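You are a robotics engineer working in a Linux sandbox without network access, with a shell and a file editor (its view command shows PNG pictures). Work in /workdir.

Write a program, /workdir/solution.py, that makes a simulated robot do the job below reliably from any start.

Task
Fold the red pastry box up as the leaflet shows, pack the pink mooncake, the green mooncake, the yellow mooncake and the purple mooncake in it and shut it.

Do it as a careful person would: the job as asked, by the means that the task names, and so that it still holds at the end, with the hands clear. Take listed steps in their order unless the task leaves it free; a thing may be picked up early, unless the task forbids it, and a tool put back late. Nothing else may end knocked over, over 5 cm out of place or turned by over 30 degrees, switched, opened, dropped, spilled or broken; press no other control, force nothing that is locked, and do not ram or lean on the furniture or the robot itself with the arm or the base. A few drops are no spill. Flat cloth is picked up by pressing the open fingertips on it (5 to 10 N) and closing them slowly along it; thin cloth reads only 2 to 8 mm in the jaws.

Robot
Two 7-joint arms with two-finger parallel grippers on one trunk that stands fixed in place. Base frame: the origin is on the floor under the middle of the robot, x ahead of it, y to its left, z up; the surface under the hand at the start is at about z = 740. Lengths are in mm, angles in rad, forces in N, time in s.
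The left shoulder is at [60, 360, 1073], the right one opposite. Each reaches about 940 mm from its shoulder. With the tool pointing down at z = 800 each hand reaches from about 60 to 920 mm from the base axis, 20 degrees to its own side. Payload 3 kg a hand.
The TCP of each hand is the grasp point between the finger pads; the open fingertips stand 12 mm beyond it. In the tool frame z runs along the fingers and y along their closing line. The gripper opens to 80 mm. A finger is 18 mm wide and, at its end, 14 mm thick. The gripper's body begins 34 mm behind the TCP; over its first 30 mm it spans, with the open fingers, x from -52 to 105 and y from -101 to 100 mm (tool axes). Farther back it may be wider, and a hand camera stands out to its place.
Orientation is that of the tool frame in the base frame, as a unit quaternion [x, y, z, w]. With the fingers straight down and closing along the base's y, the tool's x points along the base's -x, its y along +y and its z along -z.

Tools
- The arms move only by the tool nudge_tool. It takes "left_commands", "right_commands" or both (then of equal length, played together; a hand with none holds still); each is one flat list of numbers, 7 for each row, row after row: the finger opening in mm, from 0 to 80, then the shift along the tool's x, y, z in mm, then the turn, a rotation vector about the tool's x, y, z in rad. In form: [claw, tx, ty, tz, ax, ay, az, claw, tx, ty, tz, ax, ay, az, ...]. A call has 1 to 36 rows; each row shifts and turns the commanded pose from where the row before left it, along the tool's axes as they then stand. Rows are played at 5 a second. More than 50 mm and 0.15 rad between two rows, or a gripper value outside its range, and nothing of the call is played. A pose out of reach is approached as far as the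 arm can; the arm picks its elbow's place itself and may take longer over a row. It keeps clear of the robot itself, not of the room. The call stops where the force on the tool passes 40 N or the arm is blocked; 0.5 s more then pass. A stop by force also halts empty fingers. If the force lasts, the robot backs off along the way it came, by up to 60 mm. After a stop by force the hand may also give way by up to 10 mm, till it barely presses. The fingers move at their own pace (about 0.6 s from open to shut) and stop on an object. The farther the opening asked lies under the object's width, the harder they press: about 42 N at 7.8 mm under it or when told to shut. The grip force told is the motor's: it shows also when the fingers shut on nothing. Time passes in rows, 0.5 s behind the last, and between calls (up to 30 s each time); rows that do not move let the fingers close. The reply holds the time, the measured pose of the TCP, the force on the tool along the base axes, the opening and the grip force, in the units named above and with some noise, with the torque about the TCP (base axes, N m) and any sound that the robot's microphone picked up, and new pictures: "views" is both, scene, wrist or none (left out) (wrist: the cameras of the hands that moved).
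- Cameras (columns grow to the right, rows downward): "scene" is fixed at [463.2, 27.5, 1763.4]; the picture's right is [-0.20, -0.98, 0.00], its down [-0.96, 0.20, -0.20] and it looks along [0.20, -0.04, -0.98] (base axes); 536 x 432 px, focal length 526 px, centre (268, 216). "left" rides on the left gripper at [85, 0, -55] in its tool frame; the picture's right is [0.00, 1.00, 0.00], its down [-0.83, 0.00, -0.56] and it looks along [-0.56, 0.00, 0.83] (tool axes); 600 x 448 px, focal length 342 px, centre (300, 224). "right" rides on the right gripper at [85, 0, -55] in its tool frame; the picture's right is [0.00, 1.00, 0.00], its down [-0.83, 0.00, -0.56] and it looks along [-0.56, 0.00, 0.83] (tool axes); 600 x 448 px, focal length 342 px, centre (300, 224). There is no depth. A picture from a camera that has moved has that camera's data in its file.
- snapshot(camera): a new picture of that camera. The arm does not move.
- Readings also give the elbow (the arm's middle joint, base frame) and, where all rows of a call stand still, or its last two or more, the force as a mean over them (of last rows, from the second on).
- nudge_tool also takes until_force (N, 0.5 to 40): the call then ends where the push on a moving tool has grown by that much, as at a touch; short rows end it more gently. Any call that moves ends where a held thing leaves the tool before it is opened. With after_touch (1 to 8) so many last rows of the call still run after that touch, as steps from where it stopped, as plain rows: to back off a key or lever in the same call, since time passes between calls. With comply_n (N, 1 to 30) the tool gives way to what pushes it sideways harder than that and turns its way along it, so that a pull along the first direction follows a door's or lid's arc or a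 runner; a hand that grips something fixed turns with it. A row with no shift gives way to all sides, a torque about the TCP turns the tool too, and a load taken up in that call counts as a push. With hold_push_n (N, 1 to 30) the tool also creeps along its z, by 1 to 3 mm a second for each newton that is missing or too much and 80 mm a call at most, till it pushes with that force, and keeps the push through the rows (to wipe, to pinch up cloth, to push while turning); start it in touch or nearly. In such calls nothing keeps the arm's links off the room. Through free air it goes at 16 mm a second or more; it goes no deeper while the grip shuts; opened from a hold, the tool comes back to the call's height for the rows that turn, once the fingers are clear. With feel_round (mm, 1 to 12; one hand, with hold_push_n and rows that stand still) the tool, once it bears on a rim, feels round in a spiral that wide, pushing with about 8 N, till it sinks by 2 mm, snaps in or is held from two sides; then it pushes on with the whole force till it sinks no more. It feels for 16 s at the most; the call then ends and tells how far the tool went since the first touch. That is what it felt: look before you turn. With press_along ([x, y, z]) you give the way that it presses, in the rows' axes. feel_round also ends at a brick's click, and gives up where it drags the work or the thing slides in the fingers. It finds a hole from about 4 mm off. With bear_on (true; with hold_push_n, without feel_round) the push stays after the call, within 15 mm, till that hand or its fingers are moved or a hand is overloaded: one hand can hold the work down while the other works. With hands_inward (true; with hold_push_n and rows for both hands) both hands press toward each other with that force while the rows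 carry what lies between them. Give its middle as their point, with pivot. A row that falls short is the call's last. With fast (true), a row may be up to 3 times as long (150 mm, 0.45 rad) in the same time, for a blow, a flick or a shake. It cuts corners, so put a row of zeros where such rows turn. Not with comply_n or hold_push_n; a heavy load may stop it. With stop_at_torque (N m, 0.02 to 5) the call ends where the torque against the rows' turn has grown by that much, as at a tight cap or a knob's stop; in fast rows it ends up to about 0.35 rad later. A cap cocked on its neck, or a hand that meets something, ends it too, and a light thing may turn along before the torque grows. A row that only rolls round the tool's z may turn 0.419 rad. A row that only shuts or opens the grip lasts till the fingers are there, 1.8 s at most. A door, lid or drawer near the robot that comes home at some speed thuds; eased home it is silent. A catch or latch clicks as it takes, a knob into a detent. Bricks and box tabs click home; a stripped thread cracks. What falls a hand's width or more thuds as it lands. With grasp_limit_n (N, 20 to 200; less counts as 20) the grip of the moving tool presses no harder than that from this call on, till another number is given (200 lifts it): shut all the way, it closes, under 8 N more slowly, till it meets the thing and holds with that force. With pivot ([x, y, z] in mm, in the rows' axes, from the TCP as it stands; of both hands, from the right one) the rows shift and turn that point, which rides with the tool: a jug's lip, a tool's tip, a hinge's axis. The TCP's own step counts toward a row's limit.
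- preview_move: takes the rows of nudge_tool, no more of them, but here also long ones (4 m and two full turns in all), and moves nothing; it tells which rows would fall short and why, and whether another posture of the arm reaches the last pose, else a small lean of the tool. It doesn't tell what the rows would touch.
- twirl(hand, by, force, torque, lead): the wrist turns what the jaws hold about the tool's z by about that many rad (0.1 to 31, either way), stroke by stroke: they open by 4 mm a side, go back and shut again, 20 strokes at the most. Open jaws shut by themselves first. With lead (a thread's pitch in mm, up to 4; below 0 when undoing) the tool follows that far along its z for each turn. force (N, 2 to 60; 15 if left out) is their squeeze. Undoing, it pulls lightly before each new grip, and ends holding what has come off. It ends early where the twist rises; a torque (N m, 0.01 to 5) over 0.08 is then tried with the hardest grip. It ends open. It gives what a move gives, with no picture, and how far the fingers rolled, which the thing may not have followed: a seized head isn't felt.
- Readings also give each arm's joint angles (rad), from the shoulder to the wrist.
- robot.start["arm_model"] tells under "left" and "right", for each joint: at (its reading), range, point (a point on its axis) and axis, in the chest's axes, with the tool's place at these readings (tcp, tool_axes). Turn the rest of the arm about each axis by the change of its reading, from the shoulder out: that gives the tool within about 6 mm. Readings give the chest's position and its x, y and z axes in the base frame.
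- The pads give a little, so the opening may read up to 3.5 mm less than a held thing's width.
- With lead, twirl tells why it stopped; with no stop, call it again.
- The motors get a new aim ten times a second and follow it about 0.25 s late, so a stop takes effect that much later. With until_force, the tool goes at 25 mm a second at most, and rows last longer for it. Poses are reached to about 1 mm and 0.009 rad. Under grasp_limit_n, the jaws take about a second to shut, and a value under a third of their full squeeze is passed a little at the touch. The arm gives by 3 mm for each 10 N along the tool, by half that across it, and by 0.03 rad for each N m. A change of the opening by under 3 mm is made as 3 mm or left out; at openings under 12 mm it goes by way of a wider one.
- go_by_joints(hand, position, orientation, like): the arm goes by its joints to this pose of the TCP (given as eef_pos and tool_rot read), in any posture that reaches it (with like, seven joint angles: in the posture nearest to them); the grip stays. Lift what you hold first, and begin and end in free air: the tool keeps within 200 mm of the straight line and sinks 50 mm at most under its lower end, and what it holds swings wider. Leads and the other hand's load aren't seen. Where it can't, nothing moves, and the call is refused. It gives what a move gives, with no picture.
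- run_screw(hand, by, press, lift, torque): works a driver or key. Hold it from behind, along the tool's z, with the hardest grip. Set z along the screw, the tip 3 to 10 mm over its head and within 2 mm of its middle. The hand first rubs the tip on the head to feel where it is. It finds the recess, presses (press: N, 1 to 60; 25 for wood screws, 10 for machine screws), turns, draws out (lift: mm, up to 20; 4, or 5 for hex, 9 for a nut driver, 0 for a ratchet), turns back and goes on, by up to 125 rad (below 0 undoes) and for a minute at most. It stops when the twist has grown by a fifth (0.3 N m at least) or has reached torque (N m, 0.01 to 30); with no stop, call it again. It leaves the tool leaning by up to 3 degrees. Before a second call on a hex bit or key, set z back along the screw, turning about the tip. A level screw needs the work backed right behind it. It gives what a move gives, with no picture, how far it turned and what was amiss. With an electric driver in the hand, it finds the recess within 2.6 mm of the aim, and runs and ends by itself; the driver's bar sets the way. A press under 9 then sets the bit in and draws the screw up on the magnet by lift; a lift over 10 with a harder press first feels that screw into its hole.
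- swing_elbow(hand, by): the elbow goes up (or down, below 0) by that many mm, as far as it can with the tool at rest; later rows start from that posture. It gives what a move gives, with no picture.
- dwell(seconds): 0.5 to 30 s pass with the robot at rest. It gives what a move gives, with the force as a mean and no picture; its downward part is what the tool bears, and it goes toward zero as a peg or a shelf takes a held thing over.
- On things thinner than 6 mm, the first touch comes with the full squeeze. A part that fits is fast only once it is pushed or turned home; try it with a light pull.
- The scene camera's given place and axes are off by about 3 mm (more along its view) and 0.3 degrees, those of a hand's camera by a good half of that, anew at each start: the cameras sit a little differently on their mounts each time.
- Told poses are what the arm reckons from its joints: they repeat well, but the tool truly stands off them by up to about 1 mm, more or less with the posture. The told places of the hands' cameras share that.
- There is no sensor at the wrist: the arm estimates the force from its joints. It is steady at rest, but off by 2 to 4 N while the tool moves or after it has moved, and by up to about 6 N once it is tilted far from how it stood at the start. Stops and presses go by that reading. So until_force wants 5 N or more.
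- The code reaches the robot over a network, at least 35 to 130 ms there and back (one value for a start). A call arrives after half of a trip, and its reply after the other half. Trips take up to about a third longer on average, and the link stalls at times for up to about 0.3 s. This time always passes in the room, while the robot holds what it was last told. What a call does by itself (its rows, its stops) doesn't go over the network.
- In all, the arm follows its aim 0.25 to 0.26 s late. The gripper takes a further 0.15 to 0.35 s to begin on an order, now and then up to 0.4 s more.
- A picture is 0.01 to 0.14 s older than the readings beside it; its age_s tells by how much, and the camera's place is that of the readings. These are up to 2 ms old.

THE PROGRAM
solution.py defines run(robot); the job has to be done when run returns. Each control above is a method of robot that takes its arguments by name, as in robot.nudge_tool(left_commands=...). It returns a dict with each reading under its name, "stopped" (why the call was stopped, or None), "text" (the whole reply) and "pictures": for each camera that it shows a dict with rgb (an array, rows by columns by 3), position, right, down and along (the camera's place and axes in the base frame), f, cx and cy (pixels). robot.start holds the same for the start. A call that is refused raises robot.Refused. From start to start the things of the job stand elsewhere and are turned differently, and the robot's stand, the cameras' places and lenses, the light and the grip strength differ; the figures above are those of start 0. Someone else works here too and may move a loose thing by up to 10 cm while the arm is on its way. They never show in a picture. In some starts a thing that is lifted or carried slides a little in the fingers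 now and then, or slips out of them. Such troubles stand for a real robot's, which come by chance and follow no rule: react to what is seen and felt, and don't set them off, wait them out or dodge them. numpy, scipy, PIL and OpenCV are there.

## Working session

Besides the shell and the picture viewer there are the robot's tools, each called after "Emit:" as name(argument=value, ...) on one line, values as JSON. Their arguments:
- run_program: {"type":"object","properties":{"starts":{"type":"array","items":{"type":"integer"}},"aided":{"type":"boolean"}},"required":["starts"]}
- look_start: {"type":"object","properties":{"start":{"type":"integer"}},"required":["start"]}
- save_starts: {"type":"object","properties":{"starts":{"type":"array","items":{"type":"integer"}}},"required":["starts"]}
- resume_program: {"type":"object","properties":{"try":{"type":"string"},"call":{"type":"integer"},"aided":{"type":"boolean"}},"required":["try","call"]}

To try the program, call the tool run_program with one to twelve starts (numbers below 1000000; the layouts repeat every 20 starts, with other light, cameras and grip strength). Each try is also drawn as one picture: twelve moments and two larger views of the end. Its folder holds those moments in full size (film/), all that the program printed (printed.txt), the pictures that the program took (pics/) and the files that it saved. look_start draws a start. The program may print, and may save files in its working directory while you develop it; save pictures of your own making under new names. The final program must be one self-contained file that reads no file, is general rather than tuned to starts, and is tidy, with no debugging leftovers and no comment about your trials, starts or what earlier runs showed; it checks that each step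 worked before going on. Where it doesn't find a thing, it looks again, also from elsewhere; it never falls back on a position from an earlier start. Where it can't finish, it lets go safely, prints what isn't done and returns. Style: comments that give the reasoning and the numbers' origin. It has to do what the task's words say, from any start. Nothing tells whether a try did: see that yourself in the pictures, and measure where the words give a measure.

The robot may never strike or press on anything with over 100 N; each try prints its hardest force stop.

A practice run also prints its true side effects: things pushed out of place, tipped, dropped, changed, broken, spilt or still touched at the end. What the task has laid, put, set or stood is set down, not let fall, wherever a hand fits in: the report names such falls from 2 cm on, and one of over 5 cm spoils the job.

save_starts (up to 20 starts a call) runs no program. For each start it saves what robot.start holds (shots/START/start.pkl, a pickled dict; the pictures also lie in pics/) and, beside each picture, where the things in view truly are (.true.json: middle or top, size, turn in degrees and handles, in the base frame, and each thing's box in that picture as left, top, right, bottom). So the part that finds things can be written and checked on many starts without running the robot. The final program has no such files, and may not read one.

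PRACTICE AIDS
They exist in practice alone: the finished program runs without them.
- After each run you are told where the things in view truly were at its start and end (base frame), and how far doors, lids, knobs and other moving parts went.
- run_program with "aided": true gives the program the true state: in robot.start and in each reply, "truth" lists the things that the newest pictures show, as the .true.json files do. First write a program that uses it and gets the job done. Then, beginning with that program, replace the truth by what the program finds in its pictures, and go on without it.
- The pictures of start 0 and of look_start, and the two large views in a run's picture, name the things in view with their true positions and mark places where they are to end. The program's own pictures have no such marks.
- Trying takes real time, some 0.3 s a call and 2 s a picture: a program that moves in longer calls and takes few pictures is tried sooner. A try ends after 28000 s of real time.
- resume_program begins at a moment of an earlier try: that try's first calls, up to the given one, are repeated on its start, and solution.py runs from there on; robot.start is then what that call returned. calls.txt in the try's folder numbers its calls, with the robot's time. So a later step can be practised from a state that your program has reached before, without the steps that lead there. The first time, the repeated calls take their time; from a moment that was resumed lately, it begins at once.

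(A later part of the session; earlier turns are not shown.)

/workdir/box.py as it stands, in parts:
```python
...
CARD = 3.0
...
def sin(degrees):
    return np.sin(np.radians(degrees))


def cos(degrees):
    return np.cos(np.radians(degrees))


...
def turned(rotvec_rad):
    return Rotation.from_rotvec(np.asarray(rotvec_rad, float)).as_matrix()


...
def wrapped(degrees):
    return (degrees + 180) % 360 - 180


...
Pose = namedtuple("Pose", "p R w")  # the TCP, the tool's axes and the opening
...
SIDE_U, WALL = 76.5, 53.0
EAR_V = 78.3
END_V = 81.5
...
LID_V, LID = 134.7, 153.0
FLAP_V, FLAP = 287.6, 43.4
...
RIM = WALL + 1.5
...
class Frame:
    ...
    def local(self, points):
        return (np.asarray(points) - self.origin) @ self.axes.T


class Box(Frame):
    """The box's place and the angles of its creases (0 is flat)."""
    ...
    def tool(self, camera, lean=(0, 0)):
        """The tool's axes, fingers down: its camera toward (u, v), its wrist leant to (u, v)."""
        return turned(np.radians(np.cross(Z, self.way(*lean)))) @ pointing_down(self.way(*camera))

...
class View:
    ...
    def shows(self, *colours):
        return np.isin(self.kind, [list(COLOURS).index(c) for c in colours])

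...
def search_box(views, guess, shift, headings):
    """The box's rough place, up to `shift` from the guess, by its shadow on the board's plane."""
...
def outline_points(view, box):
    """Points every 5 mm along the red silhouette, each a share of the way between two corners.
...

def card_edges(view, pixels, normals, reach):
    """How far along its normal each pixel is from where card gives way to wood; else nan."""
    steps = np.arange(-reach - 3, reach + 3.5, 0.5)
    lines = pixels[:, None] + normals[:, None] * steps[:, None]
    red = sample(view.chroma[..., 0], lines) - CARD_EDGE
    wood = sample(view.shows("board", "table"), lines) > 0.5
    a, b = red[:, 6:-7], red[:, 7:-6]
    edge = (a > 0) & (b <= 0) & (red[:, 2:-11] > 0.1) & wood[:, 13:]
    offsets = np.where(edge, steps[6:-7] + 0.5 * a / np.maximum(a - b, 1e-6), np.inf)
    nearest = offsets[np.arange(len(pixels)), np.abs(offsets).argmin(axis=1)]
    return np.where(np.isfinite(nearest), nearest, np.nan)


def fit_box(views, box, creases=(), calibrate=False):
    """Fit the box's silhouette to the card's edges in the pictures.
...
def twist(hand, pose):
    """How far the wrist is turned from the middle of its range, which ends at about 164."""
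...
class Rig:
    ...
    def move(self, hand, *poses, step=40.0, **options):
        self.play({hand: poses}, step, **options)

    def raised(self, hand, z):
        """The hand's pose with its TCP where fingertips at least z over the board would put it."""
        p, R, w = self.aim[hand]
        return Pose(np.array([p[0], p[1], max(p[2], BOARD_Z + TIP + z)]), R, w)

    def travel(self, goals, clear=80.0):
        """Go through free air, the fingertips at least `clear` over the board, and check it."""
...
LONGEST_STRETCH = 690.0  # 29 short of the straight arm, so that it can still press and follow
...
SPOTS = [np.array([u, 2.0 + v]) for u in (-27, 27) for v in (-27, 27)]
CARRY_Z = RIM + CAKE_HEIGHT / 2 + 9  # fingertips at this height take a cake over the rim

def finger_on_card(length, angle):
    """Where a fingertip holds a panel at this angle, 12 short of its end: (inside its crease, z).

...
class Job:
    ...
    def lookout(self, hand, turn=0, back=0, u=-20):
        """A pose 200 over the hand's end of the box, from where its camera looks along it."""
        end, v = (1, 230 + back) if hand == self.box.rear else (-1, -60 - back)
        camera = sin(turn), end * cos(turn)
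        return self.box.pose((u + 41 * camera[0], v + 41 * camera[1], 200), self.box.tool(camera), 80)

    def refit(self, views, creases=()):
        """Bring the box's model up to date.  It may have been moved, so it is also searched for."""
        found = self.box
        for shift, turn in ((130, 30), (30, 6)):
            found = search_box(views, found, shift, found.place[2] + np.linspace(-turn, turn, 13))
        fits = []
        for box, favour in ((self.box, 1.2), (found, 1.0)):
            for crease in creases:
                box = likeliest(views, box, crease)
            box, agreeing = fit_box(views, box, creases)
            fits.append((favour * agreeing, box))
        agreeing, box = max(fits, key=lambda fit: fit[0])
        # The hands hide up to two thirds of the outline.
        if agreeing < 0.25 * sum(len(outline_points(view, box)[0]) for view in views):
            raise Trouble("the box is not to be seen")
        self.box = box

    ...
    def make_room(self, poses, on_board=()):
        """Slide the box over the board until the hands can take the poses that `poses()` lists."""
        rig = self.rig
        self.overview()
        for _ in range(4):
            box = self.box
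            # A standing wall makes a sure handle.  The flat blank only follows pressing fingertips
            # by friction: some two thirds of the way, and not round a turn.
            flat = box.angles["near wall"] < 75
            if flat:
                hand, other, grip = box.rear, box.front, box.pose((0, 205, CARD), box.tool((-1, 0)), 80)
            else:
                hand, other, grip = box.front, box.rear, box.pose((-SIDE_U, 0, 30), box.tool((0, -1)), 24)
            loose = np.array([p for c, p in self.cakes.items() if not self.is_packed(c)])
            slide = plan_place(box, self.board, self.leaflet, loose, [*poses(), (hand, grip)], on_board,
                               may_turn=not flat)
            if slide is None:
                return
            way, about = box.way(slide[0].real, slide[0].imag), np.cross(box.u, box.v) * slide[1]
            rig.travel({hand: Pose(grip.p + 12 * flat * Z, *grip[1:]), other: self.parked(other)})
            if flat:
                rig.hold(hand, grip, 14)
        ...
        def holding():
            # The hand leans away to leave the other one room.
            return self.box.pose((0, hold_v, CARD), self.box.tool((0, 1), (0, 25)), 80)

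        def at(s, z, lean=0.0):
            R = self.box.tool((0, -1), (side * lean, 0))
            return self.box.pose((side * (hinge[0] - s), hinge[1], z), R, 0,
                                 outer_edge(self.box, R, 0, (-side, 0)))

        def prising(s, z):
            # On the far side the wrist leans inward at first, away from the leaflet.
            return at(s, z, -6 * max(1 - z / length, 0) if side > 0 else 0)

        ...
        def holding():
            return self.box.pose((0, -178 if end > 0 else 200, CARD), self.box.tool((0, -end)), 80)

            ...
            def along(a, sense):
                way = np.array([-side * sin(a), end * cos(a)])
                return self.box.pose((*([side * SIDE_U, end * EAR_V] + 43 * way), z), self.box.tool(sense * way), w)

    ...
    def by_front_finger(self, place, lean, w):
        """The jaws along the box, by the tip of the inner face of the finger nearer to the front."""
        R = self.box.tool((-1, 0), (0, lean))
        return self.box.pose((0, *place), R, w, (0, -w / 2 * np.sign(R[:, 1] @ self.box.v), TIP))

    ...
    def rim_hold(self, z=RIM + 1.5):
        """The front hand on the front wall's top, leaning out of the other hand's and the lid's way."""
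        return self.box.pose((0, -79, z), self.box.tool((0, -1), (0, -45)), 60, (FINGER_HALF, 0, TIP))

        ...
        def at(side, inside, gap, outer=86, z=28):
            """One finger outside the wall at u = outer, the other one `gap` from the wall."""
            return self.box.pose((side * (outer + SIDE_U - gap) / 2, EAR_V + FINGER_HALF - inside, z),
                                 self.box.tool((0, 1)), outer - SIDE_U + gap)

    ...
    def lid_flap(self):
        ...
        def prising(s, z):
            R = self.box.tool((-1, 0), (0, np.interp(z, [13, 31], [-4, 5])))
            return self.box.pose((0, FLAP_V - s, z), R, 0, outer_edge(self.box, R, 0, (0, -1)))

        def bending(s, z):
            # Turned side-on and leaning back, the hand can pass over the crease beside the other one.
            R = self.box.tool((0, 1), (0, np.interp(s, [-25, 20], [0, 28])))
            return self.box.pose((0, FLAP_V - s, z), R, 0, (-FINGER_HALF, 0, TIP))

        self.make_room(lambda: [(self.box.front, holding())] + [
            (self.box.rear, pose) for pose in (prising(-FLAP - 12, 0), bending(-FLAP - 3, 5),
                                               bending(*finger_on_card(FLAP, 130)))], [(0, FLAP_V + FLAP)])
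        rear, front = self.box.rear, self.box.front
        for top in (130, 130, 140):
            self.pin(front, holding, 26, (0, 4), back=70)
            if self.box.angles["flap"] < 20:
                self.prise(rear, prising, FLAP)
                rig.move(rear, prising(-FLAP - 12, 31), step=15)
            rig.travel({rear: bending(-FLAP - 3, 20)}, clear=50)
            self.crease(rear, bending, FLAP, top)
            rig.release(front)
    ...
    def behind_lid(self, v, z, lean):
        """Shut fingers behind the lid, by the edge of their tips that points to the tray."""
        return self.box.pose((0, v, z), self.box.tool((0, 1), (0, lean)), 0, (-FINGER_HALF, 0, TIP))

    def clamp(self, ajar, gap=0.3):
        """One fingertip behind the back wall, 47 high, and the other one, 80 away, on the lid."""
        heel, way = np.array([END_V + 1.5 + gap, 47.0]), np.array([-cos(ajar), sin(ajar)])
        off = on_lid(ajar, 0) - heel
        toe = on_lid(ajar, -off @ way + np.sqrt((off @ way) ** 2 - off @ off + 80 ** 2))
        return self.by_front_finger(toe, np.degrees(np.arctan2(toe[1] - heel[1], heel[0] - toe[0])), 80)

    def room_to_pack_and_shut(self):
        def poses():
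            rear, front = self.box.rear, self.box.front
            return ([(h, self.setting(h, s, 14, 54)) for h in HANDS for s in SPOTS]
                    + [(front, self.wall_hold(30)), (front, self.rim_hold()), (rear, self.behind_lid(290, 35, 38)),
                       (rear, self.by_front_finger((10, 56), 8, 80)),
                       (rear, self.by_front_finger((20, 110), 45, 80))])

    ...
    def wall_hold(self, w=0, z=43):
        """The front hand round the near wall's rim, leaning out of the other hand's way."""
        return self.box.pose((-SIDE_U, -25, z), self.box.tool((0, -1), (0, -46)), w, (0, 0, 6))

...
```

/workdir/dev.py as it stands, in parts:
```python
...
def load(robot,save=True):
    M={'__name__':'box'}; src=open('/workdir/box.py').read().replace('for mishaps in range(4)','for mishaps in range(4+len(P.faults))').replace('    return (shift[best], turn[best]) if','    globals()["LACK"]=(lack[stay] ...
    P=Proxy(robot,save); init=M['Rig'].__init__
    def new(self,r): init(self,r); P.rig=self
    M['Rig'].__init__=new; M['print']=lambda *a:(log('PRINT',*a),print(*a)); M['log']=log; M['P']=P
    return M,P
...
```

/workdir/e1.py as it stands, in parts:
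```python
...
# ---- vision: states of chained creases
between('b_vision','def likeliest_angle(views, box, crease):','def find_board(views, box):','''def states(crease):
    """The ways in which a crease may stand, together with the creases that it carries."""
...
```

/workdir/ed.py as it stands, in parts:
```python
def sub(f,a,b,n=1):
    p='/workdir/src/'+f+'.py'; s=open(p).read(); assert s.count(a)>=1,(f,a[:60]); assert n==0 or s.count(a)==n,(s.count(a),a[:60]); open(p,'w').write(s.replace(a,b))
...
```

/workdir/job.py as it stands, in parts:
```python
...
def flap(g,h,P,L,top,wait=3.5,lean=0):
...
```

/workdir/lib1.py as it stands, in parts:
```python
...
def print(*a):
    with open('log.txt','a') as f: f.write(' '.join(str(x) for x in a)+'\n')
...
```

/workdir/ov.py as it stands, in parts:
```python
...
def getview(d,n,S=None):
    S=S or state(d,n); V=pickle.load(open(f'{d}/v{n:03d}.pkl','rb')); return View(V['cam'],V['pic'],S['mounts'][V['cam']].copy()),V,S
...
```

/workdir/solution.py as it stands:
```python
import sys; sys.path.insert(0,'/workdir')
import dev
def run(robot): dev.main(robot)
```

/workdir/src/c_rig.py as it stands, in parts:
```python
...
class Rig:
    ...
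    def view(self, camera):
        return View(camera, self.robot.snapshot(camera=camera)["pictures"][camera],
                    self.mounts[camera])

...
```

```bash
cd /workdir && cat > t8.py <<'E'
import sys,glob,pickle,numpy as np
from ov import *
from multiprocessing import Pool
def job(a):
    d,n=a
    fs=sorted(glob.glob(d+'/s[0-9]*.pkl')); f=[f for f in fs if int(f[-7:-4])<=n][-1]; S=pickle.load(open(f,'rb'))
    v,V,_=getview(d,n-1,S); sc,V2,_=getview(d,n,S); b=Box(*S['place'],S['angles']); o=f"{d[-12:]} {n} "
    for vs in ([v],[sc],[v,sc]):
        bb,ag=fit_box(vs,b); tot=sum(len(outline_points(x,bb)[0]) for x in vs)
        o+=f" | {ag}/{tot}={ag/max(tot,1):.2f} mv {np.linalg.norm(bb.origin-b.origin):.1f}"
    return o
A=[]
for d in sorted(glob.glob('runs/099*')):
    for l in open(d+'/log.txt'):
        if ' pack' in l and 'scene' in l and l[0].isdigit(): A.append((d,int(l.split()[0])))
print(len(A))
with Pool(4) as p:
    for o in p.map(job,A): print(o)
E
python3 t8.py; nproc
```

```text
33
099_start141 358  | 45/76=0.59 mv 1.2 | 189/376=0.50 mv 2.6 | 225/455=0.49 mv 0.0
099_start141 414  | 49/103=0.48 mv 0.4 | 180/373=0.48 mv 3.3 | 245/488=0.50 mv 0.0
099_start141 468  | 101/137=0.74 mv 0.0 | 208/376=0.55 mv 4.6 | 286/509=0.56 mv 0.0
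099_start141 524  | 39/75=0.52 mv 0.3 | 215/375=0.57 mv 0.5 | 251/444=0.57 mv 0.0
099_start142 310  | 44/79=0.56 mv 1.0 | 211/332=0.64 mv 1.2 | 247/412=0.60 mv 0.0
099_start142 359  | 41/75=0.55 mv 1.0 | 85/336=0.25 mv 2.2 | 108/410=0.26 mv 0.1
099_start142 408  | 106/143=0.74 mv 0.1 | 190/344=0.55 mv 2.8 | 279/478=0.58 mv 0.0
099_start142 460  | 59/102=0.58 mv 0.1 | 108/337=0.32 mv 2.3 | 159/429=0.37 mv 0.0
099_start144 326  | 33/64=0.52 mv 0.9 | 183/319=0.57 mv 1.2 | 209/398=0.53 mv 0.0
099_start144 380  | 37/74=0.50 mv 0.7 | 135/329=0.41 mv 1.7 | 159/389=0.41 mv 0.0
099_start144 436  | 94/133=0.71 mv 0.1 | 177/323=0.55 mv 3.0 | 254/441=0.58 mv 0.0
099_start144 485  | 47/102=0.46 mv 0.1 | 215/340=0.63 mv 1.4 | 225/423=0.53 mv 0.0
099_start145 328  | 46/84=0.55 mv 0.9 | 182/328=0.55 mv 0.8 | 222/428=0.52 mv 0.0
099_start145 377  | 41/77=0.53 mv 0.1 | 190/334=0.57 mv 0.7 | 216/405=0.53 mv 0.0
099_start145 431  | 99/135=0.73 mv 0.0 | 183/328=0.56 mv 2.3 | 276/473=0.58 mv 0.0
099_start145 496  | 65/110=0.59 mv 0.1 | 200/328=0.61 mv 3.2 | 244/450=0.54 mv 0.0
099_start147 330  | 43/69=0.62 mv 1.9 | 180/328=0.55 mv 2.0 | 194/374=0.52 mv 0.0
099_start147 390  | 40/75=0.53 mv 1.0 | 108/305=0.35 mv 1.5 | 156/379=0.41 mv 0.0
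099_start147 448  | 118/131=0.90 mv 0.2 | 170/328=0.52 mv 3.5 | 255/457=0.56 mv 0.0
099_start147 502  | 59/107=0.55 mv 0.1 | 154/309=0.50 mv 1.4 | 212/424=0.50 mv 0.0
099_start148 351  | 40/84=0.48 mv 0.0 | 155/382=0.41 mv 3.6 | 194/476=0.41 mv 0.0
099_start148 413  | 37/75=0.49 mv 0.6 | 226/380=0.59 mv 2.4 | 267/457=0.58 mv 0.0
099_start148 467  | 127/165=0.77 mv 0.0 | 156/392=0.40 mv 3.6 | 282/556=0.51 mv 0.0
099_start148 520  | 50/105=0.48 mv 0.0 | 244/403=0.61 mv 2.3 | 271/491=0.55 mv 0.0
099_start149 347  | 44/86=0.51 mv 3.3 | 143/348=0.41 mv 0.4 | 174/430=0.40 mv 0.1
099_start149 404  | 71/106=0.67 mv 2.2 | 0/354=0.00 mv 0.0 | 71/452=0.16 mv 2.2
099_start149 412  | 63/109=0.58 mv 2.6 | 0/354=0.00 mv 0.0 | 63/452=0.14 mv 2.6
099_start149 420  | 61/105=0.58 mv 2.5 | 0/354=0.00 mv 0.0 | 61/446=0.14 mv 2.5
099_start149 428  | 60/110=0.55 mv 2.6 | 0/354=0.00 mv 0.0 | 60/445=0.13 mv 2.6
099_start159 360  | 37/75=0.49 mv 0.2 | 215/350=0.61 mv 2.4 | 242/422=0.57 mv 0.0
099_start159 424  | 45/76=0.59 mv 0.7 | 167/349=0.48 mv 2.5 | 204/431=0.47 mv 0.0
099_start159 481  | 68/107=0.64 mv 0.1 | 224/374=0.60 mv 4.2 | 263/472=0.56 mv 0.0
099_start159 538  | 90/134=0.67 mv 0.0 | 190/351=0.54 mv 4.8 | 257/492=0.52 mv 0.0
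2
```

```bash
cd /workdir && cat ed.py && python3 - <<'E'
from ed import *
sub('b_vision','''def card_edges(view,''','''def outline_in_sight(view, box):
    """How many points of the box's outline the grey robot doesn't hide."""
    columns, rows = np.int32(outline_points(view, box)[3]).reshape(-1, 2).T
    return int((~view.shows("grey")).take(rows * view.size[1] + columns, mode="clip").sum())


def card_edges(view,''')
sub('e_job','''        # The hands hide up to two thirds of the outline.
        if agreeing < 0.25 * sum(len(outline_points(view, box)[0]) for view in views):
''','''        # Only an edge against wood can agree, and cakes and other panels lie behind up to a half.
        if agreeing <= 0.25 * sum(outline_in_sight(view, box) for view in views):
''')
E
./mk; sed -i 's/len(outline_points(x,bb)\[0\])/outline_in_sight(x,bb)/' t8.py; python3 t8.py | tail -14; grep -h "FIT moved" runs/09[0-9]*/log.txt | awk '$3>25' | wc -l; grep -l "someone\|Someone" runs/*/printed.txt | head
```

```text
def sub(f,a,b,n=1):
    p='/workdir/src/'+f+'.py'; s=open(p).read(); assert s.count(a)>=1,(f,a[:60]); assert n==0 or s.count(a)==n,(s.count(a),a[:60]); open(p,'w').write(s.replace(a,b))
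def between(f,a,b,new):
    p='/workdir/src/'+f+'.py'; s=open(p).read(); i=s.index(a); j=s.index(b,i) if b else len(s); open(p,'w').write(s[:i]+new+s[j:])
099_start147 502  | 59/94=0.63 mv 0.1 | 154/189=0.81 mv 1.4 | 212/292=0.73 mv 0.0
099_start148 351  | 40/72=0.56 mv 0.0 | 155/183=0.85 mv 3.6 | 194/262=0.74 mv 0.0
099_start148 413  | 37/69=0.54 mv 0.6 | 226/260=0.87 mv 2.4 | 267/334=0.80 mv 0.0
099_start148 467  | 127/159=0.80 mv 0.0 | 156/187=0.83 mv 3.6 | 282/348=0.81 mv 0.0
099_start148 520  | 50/91=0.55 mv 0.0 | 244/288=0.85 mv 2.3 | 271/362=0.75 mv 0.0
099_start149 347  | 44/76=0.58 mv 3.3 | 143/186=0.77 mv 0.4 | 174/253=0.69 mv 0.1
099_start149 404  | 71/98=0.72 mv 2.2 | 0/4=0.00 mv 0.0 | 71/102=0.70 mv 2.2
099_start149 412  | 63/99=0.64 mv 2.6 | 0/4=0.00 mv 0.0 | 63/103=0.61 mv 2.6
099_start149 420  | 61/98=0.62 mv 2.5 | 0/4=0.00 mv 0.0 | 61/102=0.60 mv 2.5
099_start149 428  | 60/102=0.59 mv 2.6 | 0/5=0.00 mv 0.0 | 60/105=0.57 mv 2.6
099_start159 360  | 37/66=0.56 mv 0.2 | 215/251=0.86 mv 2.4 | 242/311=0.78 mv 0.0
099_start159 424  | 45/64=0.70 mv 0.7 | 167/184=0.91 mv 2.5 | 204/252=0.81 mv 0.0
099_start159 481  | 68/93=0.73 mv 0.1 | 224/291=0.77 mv 4.2 | 263/376=0.70 mv 0.0
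099_start159 538  | 90/128=0.70 mv 0.0 | 190/214=0.89 mv 4.8 | 257/345=0.74 mv 0.0
4
```

```bash
cd /workdir && grep -B3 "FIT moved \([2-9][5-9]\|[3-9][0-9]\|[0-9][0-9][0-9]\)\." runs/09[0-9]*/log.txt | cut -c1-220; grep -h "PRINT" runs/09[0-9]*/log.txt | sed 's/pink\|green\|yellow\|purple/C/g' | sort | uniq -c | sort -rn | cut -c1-200
```

```text
runs/097_start141/log.txt-67 travel<top_views:655 t115 l e0,1,-1 F-1,-1,0 r e1,-2,0 F-1,1,1 | 
runs/097_start141/log.txt-68 top_views:903 t0 left | 
runs/097_start141/log.txt-69 top_views:903 t0 right | 
runs/097_start141/log.txt:FIT moved 38.6 err 1.0,0.2,-0.0 near wall 72(73)
--
runs/097_start153/log.txt-67 travel<top_views:655 t116 l e1,0,0 F-1,1,1 r e1,1,1 F1,1,0 | 
runs/097_start153/log.txt-68 top_views:903 t0 left | 
runs/097_start153/log.txt-69 top_views:903 t0 right | 
runs/097_start153/log.txt:FIT moved 35.8 err -0.5,-0.4,-0.1 near wall 72(73)
--
runs/097_start153/log.txt-127 travel<top_views:655 t238 l e-1,0,1 F-1,2,-2 r e1,1,0 F-1,-1,0 | 
runs/097_start153/log.txt-128 top_views:903 t0 left | 
runs/097_start153/log.txt-129 top_views:903 t0 right | 
runs/097_start153/log.txt:FIT moved 31.2 err -0.7,-0.4,0.0 far wall 88(88)
--
runs/097_start153/log.txt-340 travel<top_views:655 t656 l e0,0,0 F-2,1,0 r e0,1,-1 F0,1,-1 | 
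runs/097_start153/log.txt-341 top_views:903 t0 left | 
runs/097_start153/log.txt-342 top_views:903 t0 right | 
runs/097_start153/log.txt:FIT moved 29.3 err -2.3,-0.5,0.3 near wing 9(10)
      8 PRINT the front wall: INJECTED
      8 PRINT the far lid wing: the left hand did not get where it was sent
      4 PRINT the near side wall: INJECTED
      4 PRINT the near lid wing: INJECTED
      4 PRINT shutting the lid: INJECTED
      4 PRINT packing the C mooncake: the box is not to be seen
      3 PRINT shutting the lid: the lid's end was not felt
      2 PRINT the front ears: INJECTED
      2 PRINT the far side wall: INJECTED
      2 PRINT setting the back ears: INJECTED
      2 PRINT packing the C mooncake: INJECTED
      1 PRINT the front wall: the jaws did not get hold of the card
      1 PRINT the far lid wing: INJECTED
      1 PRINT the back wall: INJECTED
      1 PRINT shutting the lid: stopped in row 1 (right hand): the force on the tool passed its limit at 40 N (the readings are from after the stop); the commanded pose is now the measured one
      1 PRINT packing the C mooncake: the C mooncake has moved
```

```bash
cd /workdir && awk 'length>108 {print FILENAME": "FNR": "length}' src/*.py | wc -l; awk 'length>100 {n++} END {print n}' src/*.py; awk '{ if (length>m) m=length } END {print m}' src/*.py; cat mk; ls runs/099_start141 | head -30
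```

```text
9
58
120
#!/bin/bash
cd /workdir; cat src/[a-f]_*.py > box.py; python3 -m pyflakes box.py 2>/dev/null; python3 -m py_compile box.py
calls.txt
film
film.png
joints.txt
log.txt
pics
printed.txt
s013.pkl
s018.pkl
s032.pkl
s037.pkl
s042.pkl
s058.pkl
s063.pkl
s068.pkl
s077.pkl
s085.pkl
s090.pkl
s099.pkl
s104.pkl
s113.pkl
s121.pkl
s126.pkl
s130.pkl
s177.pkl
s180.pkl
s189.pkl
s194.pkl
s204.pkl
s209.pkl
```

```bash
cd /workdir && awk 'length>104 {print FILENAME":"FNR": "length": "$0}' src/*.py; grep -n -i "trial\|start [0-9]\|run \|earlier\|showed\|tried" box.py
```

```text
src/b_vision.py:213: 105:         rows = [(a, *top) for a in range(0, 89, 4) for top in tops[:1 if a < 40 else None]] + [(90,) * 3]
src/d_plan.py:46: 108:     du, dv, turn = [a.ravel() for a in np.meshgrid(np.arange(-120, 81, 4), np.arange(-150, 151, 10), turns)]
src/d_plan.py:56: 109:         flat = (box.local(cakes) @ [1, 1j, 0] - share * shift[:, None]) * np.exp(-1j * share * turn[:, None])
src/e_job.py:23: 107:     return np.array([END_V - r * cos(ajar) + 1.5 * sin(ajar), RIM + 0.2 + r * sin(ajar) + 1.5 * cos(ajar)])
src/e_job.py:48: 106:             self.box, agreeing = fit_box(views, search_box(views, Box(580, 0, 90), 320, range(0, 360, 4)))
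src/e_job.py:139: 106:                 hand, other, grip = box.front, box.rear, box.pose((-SIDE_U, 0, 30), box.tool((0, -1)), 24)
src/e_job.py:152: 120:             rig.move(hand, *[Pose(box.origin + way * k + turned(about * k) @ (p - box.origin), turned(about * k) @ R, w)
src/e_job.py:171: 105:         self.rig.travel({hand: Pose(p + 15 * Z, R, w), other: self.lookout(other, back=back)}, clear=100)
src/e_job.py:290: 116:                 return self.box.pose((*([side * SIDE_U, end * EAR_V] + 43 * way), z), self.box.tool(sense * way), w)
src/e_job.py:294: 109:             turn = twist(hand, along(73, sense)) + wrapped(twist(hand, pose) - twist(hand, along(73, sense)))
src/e_job.py:364: 105:         rig.move(front, *[self.by_front_finger((-83, 14), 0, w) for w in (26, 19, 12) for _ in range(3)])
src/e_job.py:491: 107:                                                bending(*finger_on_card(FLAP, 130)))], [(0, FLAP_V + FLAP)])
src/f_pack.py:33: 105:             options.append((room - max(farthest - LONGEST_STRETCH, 0) - farthest / 20, hand, pose, room))
src/f_pack.py:155: 115:                     + [(front, self.wall_hold(30)), (front, self.rim_hold()), (rear, self.behind_lid(290, 35, 38)),
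src/f_pack.py:166: 105:         """Break the back wall's crease in, lifting the lid by its near wing; the lid then stays ajar."""
src/f_pack.py:220: 117:         rig.move(hand, *[at(a, min(8, a - start + 3), np.interp(a, [start, max(start, 60), 88], [LID - up, 128, 96]),
src/f_pack.py:223: 109:         rig.move(hand, *[at(90, bend, 96, np.interp(bend, [20, 50], [48, 40])) for bend in range(11, 51, 3)])
src/f_pack.py:228: 110:         rig.move(hand, *[self.clamp(*how) for how in ((40, 6), (40, 4), (38, 2), (35, 1.5), (33, 1))], step=5)
src/f_pack.py:239: 110:         """One finger presses the lid down, its mate keeps the back wall up; the other hand tucks the flap."""
253:    """A square grid of points on the board's plane; its rows run along x."""
```

```bash
cd /workdir && python3 - <<'E'
from ed import *
sub('b_vision','''        rows = [(a, *top) for a in range(0, 89, 4) for top in tops[:1 if a < 40 else None]] + [(90,) * 3]
''','''        rows = [(a, *top) for a in range(0, 89, 4) for top in tops[:1 if a < 40 else None]]
        rows.append((90, 90, 90))
''')
sub('d_plan','''    du, dv, turn = [a.ravel() for a in np.meshgrid(np.arange(-120, 81, 4), np.arange(-150, 151, 10), turns)]
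''','''    du, dv, turn = map(np.ravel, np.meshgrid(np.arange(-120, 81, 4), np.arange(-150, 151, 10), turns))
''')
sub('d_plan','''        flat = (box.local(cakes) @ [1, 1j, 0] - share * shift[:, None]) * np.exp(-1j * share * turn[:, None])
''','''        flat = box.local(cakes) @ [1, 1j, 0] - share * shift[:, None]
        flat *= np.exp(-1j * share * turn[:, None])
''')
sub('e_job','''    return np.array([END_V - r * cos(ajar) + 1.5 * sin(ajar), RIM + 0.2 + r * sin(ajar) + 1.5 * cos(ajar)])
''','''    return np.array([END_V - r * cos(ajar) + 1.5 * sin(ajar),
                     RIM + 0.2 + r * sin(ajar) + 1.5 * cos(ajar)])
''')
sub('e_job','''over the rim

def finger''','''over the rim


def finger''')
sub('e_job','''            self.box, agreeing = fit_box(views, search_box(views, Box(580, 0, 90), 320, range(0, 360, 4)))
''','''            # The search takes in 320 all round the middle of that area, and every heading.
            rough = search_box(views, Box(580, 0, 90), 320, range(0, 360, 4))
            self.box, agreeing = fit_box(views, rough)
''')
sub('e_job','''                hand, other, grip = box.rear, box.front, box.pose((0, 205, CARD), box.tool((-1, 0)), 80)
            else:
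                hand, other, grip = box.front, box.rear, box.pose((-SIDE_U, 0, 30), box.tool((0, -1)), 24)
''','''                hand, other = box.rear, box.front
                grip = box.pose((0, 205, CARD), box.tool((-1, 0)), 80)
            else:
                hand, other = box.front, box.rear
                grip = box.pose((-SIDE_U, 0, 30), box.tool((0, -1)), 24)
''')
sub('e_job','''            rig.move(hand, *[Pose(box.origin + way * k + turned(about * k) @ (p - box.origin), turned(about * k) @ R, w)
                             for k in np.linspace(0, 1.25 if flat else 1, 11)[1:]], step=8)
''','''            turns = {k: turned(about * k) for k in np.linspace(0, 1.25 if flat else 1, 11)[1:]}
            rig.move(hand, *[Pose(box.origin + way * k + turn @ (p - box.origin), turn @ R, w)
                             for k, turn in turns.items()], step=8)
''')
sub('e_job','''        self.rig.travel({hand: Pose(p + 15 * Z, R, w), other: self.lookout(other, back=back)}, clear=100)
''','''        self.rig.travel({hand: Pose(p + 15 * Z, R, w), other: self.lookout(other, back=back)},
                        clear=100)
''')
sub('e_job','''                return self.box.pose((*([side * SIDE_U, end * EAR_V] + 43 * way), z), self.box.tool(sense * way), w)

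            middle, sense = min((abs(twist(hand, along(73, s))), s) for s in (1, -1))
            pose = along(angle, sense)
            turn = twist(hand, along(73, sense)) + wrapped(twist(hand, pose) - twist(hand, along(73, sense)))
''','''                u, v = [side * SIDE_U, end * EAR_V] + 43 * way
                return self.box.pose((u, v, z), self.box.tool(sense * way), w)

            # 73 is the middle of the swing.
            sense = min((-1, 1), key=lambda s: abs(twist(hand, along(73, s))))
            pose, middle = along(angle, sense), twist(hand, along(73, sense))
            turn = middle + wrapped(twist(hand, pose) - middle)
''')
sub('e_job','''        rig.move(front, *[self.by_front_finger((-83, 14), 0, w) for w in (26, 19, 12) for _ in range(3)])
''','''        rig.move(front, *[self.by_front_finger((-83, 14), 0, w) for w in np.repeat((26, 19, 12), 3)])
''')
sub('e_job','''        self.make_room(lambda: [(self.box.front, holding())] + [
            (self.box.rear, pose) for pose in (prising(-FLAP - 12, 0), bending(-FLAP - 3, 5),
                                               bending(*finger_on_card(FLAP, 130)))], [(0, FLAP_V + FLAP)])
''','''        def poses():
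            work = prising(-FLAP - 12, 0), bending(-FLAP - 3, 5), bending(*finger_on_card(FLAP, 130))
            return [(self.box.front, holding())] + [(self.box.rear, pose) for pose in work]

        self.make_room(poses, [(0, FLAP_V + FLAP)])
''')
sub('f_pack','''            options.append((room - max(farthest - LONGEST_STRETCH, 0) - farthest / 20, hand, pose, room))
''','''            merit = room - max(farthest - LONGEST_STRETCH, 0) - farthest / 20
            options.append((merit, hand, pose, room))
''')
sub('f_pack','''                    + [(front, self.wall_hold(30)), (front, self.rim_hold()), (rear, self.behind_lid(290, 35, 38)),
''','''                    + [(front, self.wall_hold(30)), (front, self.rim_hold()),
                       (rear, self.behind_lid(290, 35, 38)),
''')
sub('f_pack','''"""Break the back wall's crease in, lifting the lid by its near wing; the lid then stays ajar."""''','''"""Break the back wall's crease in, lifting the lid by its near wing; it then stays raised."""''')
sub('f_pack','''        rig.move(hand, *[at(a, min(8, a - start + 3), np.interp(a, [start, max(start, 60), 88], [LID - up, 128, 96]),
                            np.interp(a, [45, 75], [38, 48])) for a in np.linspace(start, 90, 16)[1:]])
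''','''        # The finger slides down the lid as it rises, so that the wall goes up before the lid bends.
        walls = np.linspace(start, 90, 16)[1:]
        radii = np.interp(walls, [start, max(start, 60), 88], [LID - up, 128, 96])
        rig.move(hand, *[at(a, min(8, a - start + 3), r, np.interp(a, [45, 75], [38, 48]))
                         for a, r in zip(walls, radii)])
''')
sub('f_pack','''        rig.move(hand, *[at(90, bend, 96, np.interp(bend, [20, 50], [48, 40])) for bend in range(11, 51, 3)])
''','''        rig.move(hand, *[at(90, bend, 96, np.interp(bend, [20, 50], [48, 40]))
                         for bend in range(11, 51, 3)])
''')
sub('f_pack','''        rig.move(hand, *[self.clamp(*how) for how in ((40, 6), (40, 4), (38, 2), (35, 1.5), (33, 1))], step=5)
''','''        closing = (40, 6), (40, 4), (38, 2), (35, 1.5), (33, 1)
        rig.move(hand, *[self.clamp(ajar, gap) for ajar, gap in closing], step=5)
''')
sub('f_pack','''"""One finger presses the lid down, its mate keeps the back wall up; the other hand tucks the flap."""''','''"""One finger presses the lid down and its mate keeps the back wall up, while the other hand
        tucks the flap in."""''')
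E
./mk; awk 'length>104 {print FILENAME":"FNR": "length}' src/*.py; cp box.py solution.py; cat smoke.py | head -20
```

```text
# runs every step's code on the mock, with sensing stubbed, to catch plain errors
import os,sys,numpy as np,time
from mock import Mock
from tr import *
from outl import pose
import dev
n=int(sys.argv[1]); m=Mock(n); T=truth(n); x,y,a=pose(T); os.makedirs('/tmp/mock',exist_ok=True); os.chdir('/tmp/mock'); os.system('rm -f /tmp/mock/*')
M,P=dev.load(m,False); Job=M['Job']; job=Job(P); Z=M['Z']
V=[job.rig.view(c) for c in ('scene','left','right')]
job.box=M['Box'](x,y,a+90); job.board=M['find_board'](V,job.box); job.leaflet=M['find_leaflet'](V,job.board)
job.cakes={c:np.array(T[c+' mooncake']['centre']) for c in M['CAKES'] if c+' mooncake' in T}
job.cakes.setdefault('green',np.array([500,-350,760.]))
Job.refit=lambda s,v,c=():0; Job.note_cakes=lambda s,v:s.cakes; Job.sighting=lambda s,v,c:s.cakes[c]; Job.check_held=lambda s,c:None
M["Rig"].squeeze=lambda s,h:3; M["Rig"].view=lambda s,c:None; M['Rig'].force=lambda s,h:Z*20

M["likeliest_angle"]=lambda *a:90
Job.feel_edge=lambda s,h,at,e,f:(s.rig.travel({h:at(e-6,6)}),(0,0))[1]
plan=M['plan_place']; out=[]
def plan2(*a,**k):
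    t=time.time(); r=plan(*a,**k)
```

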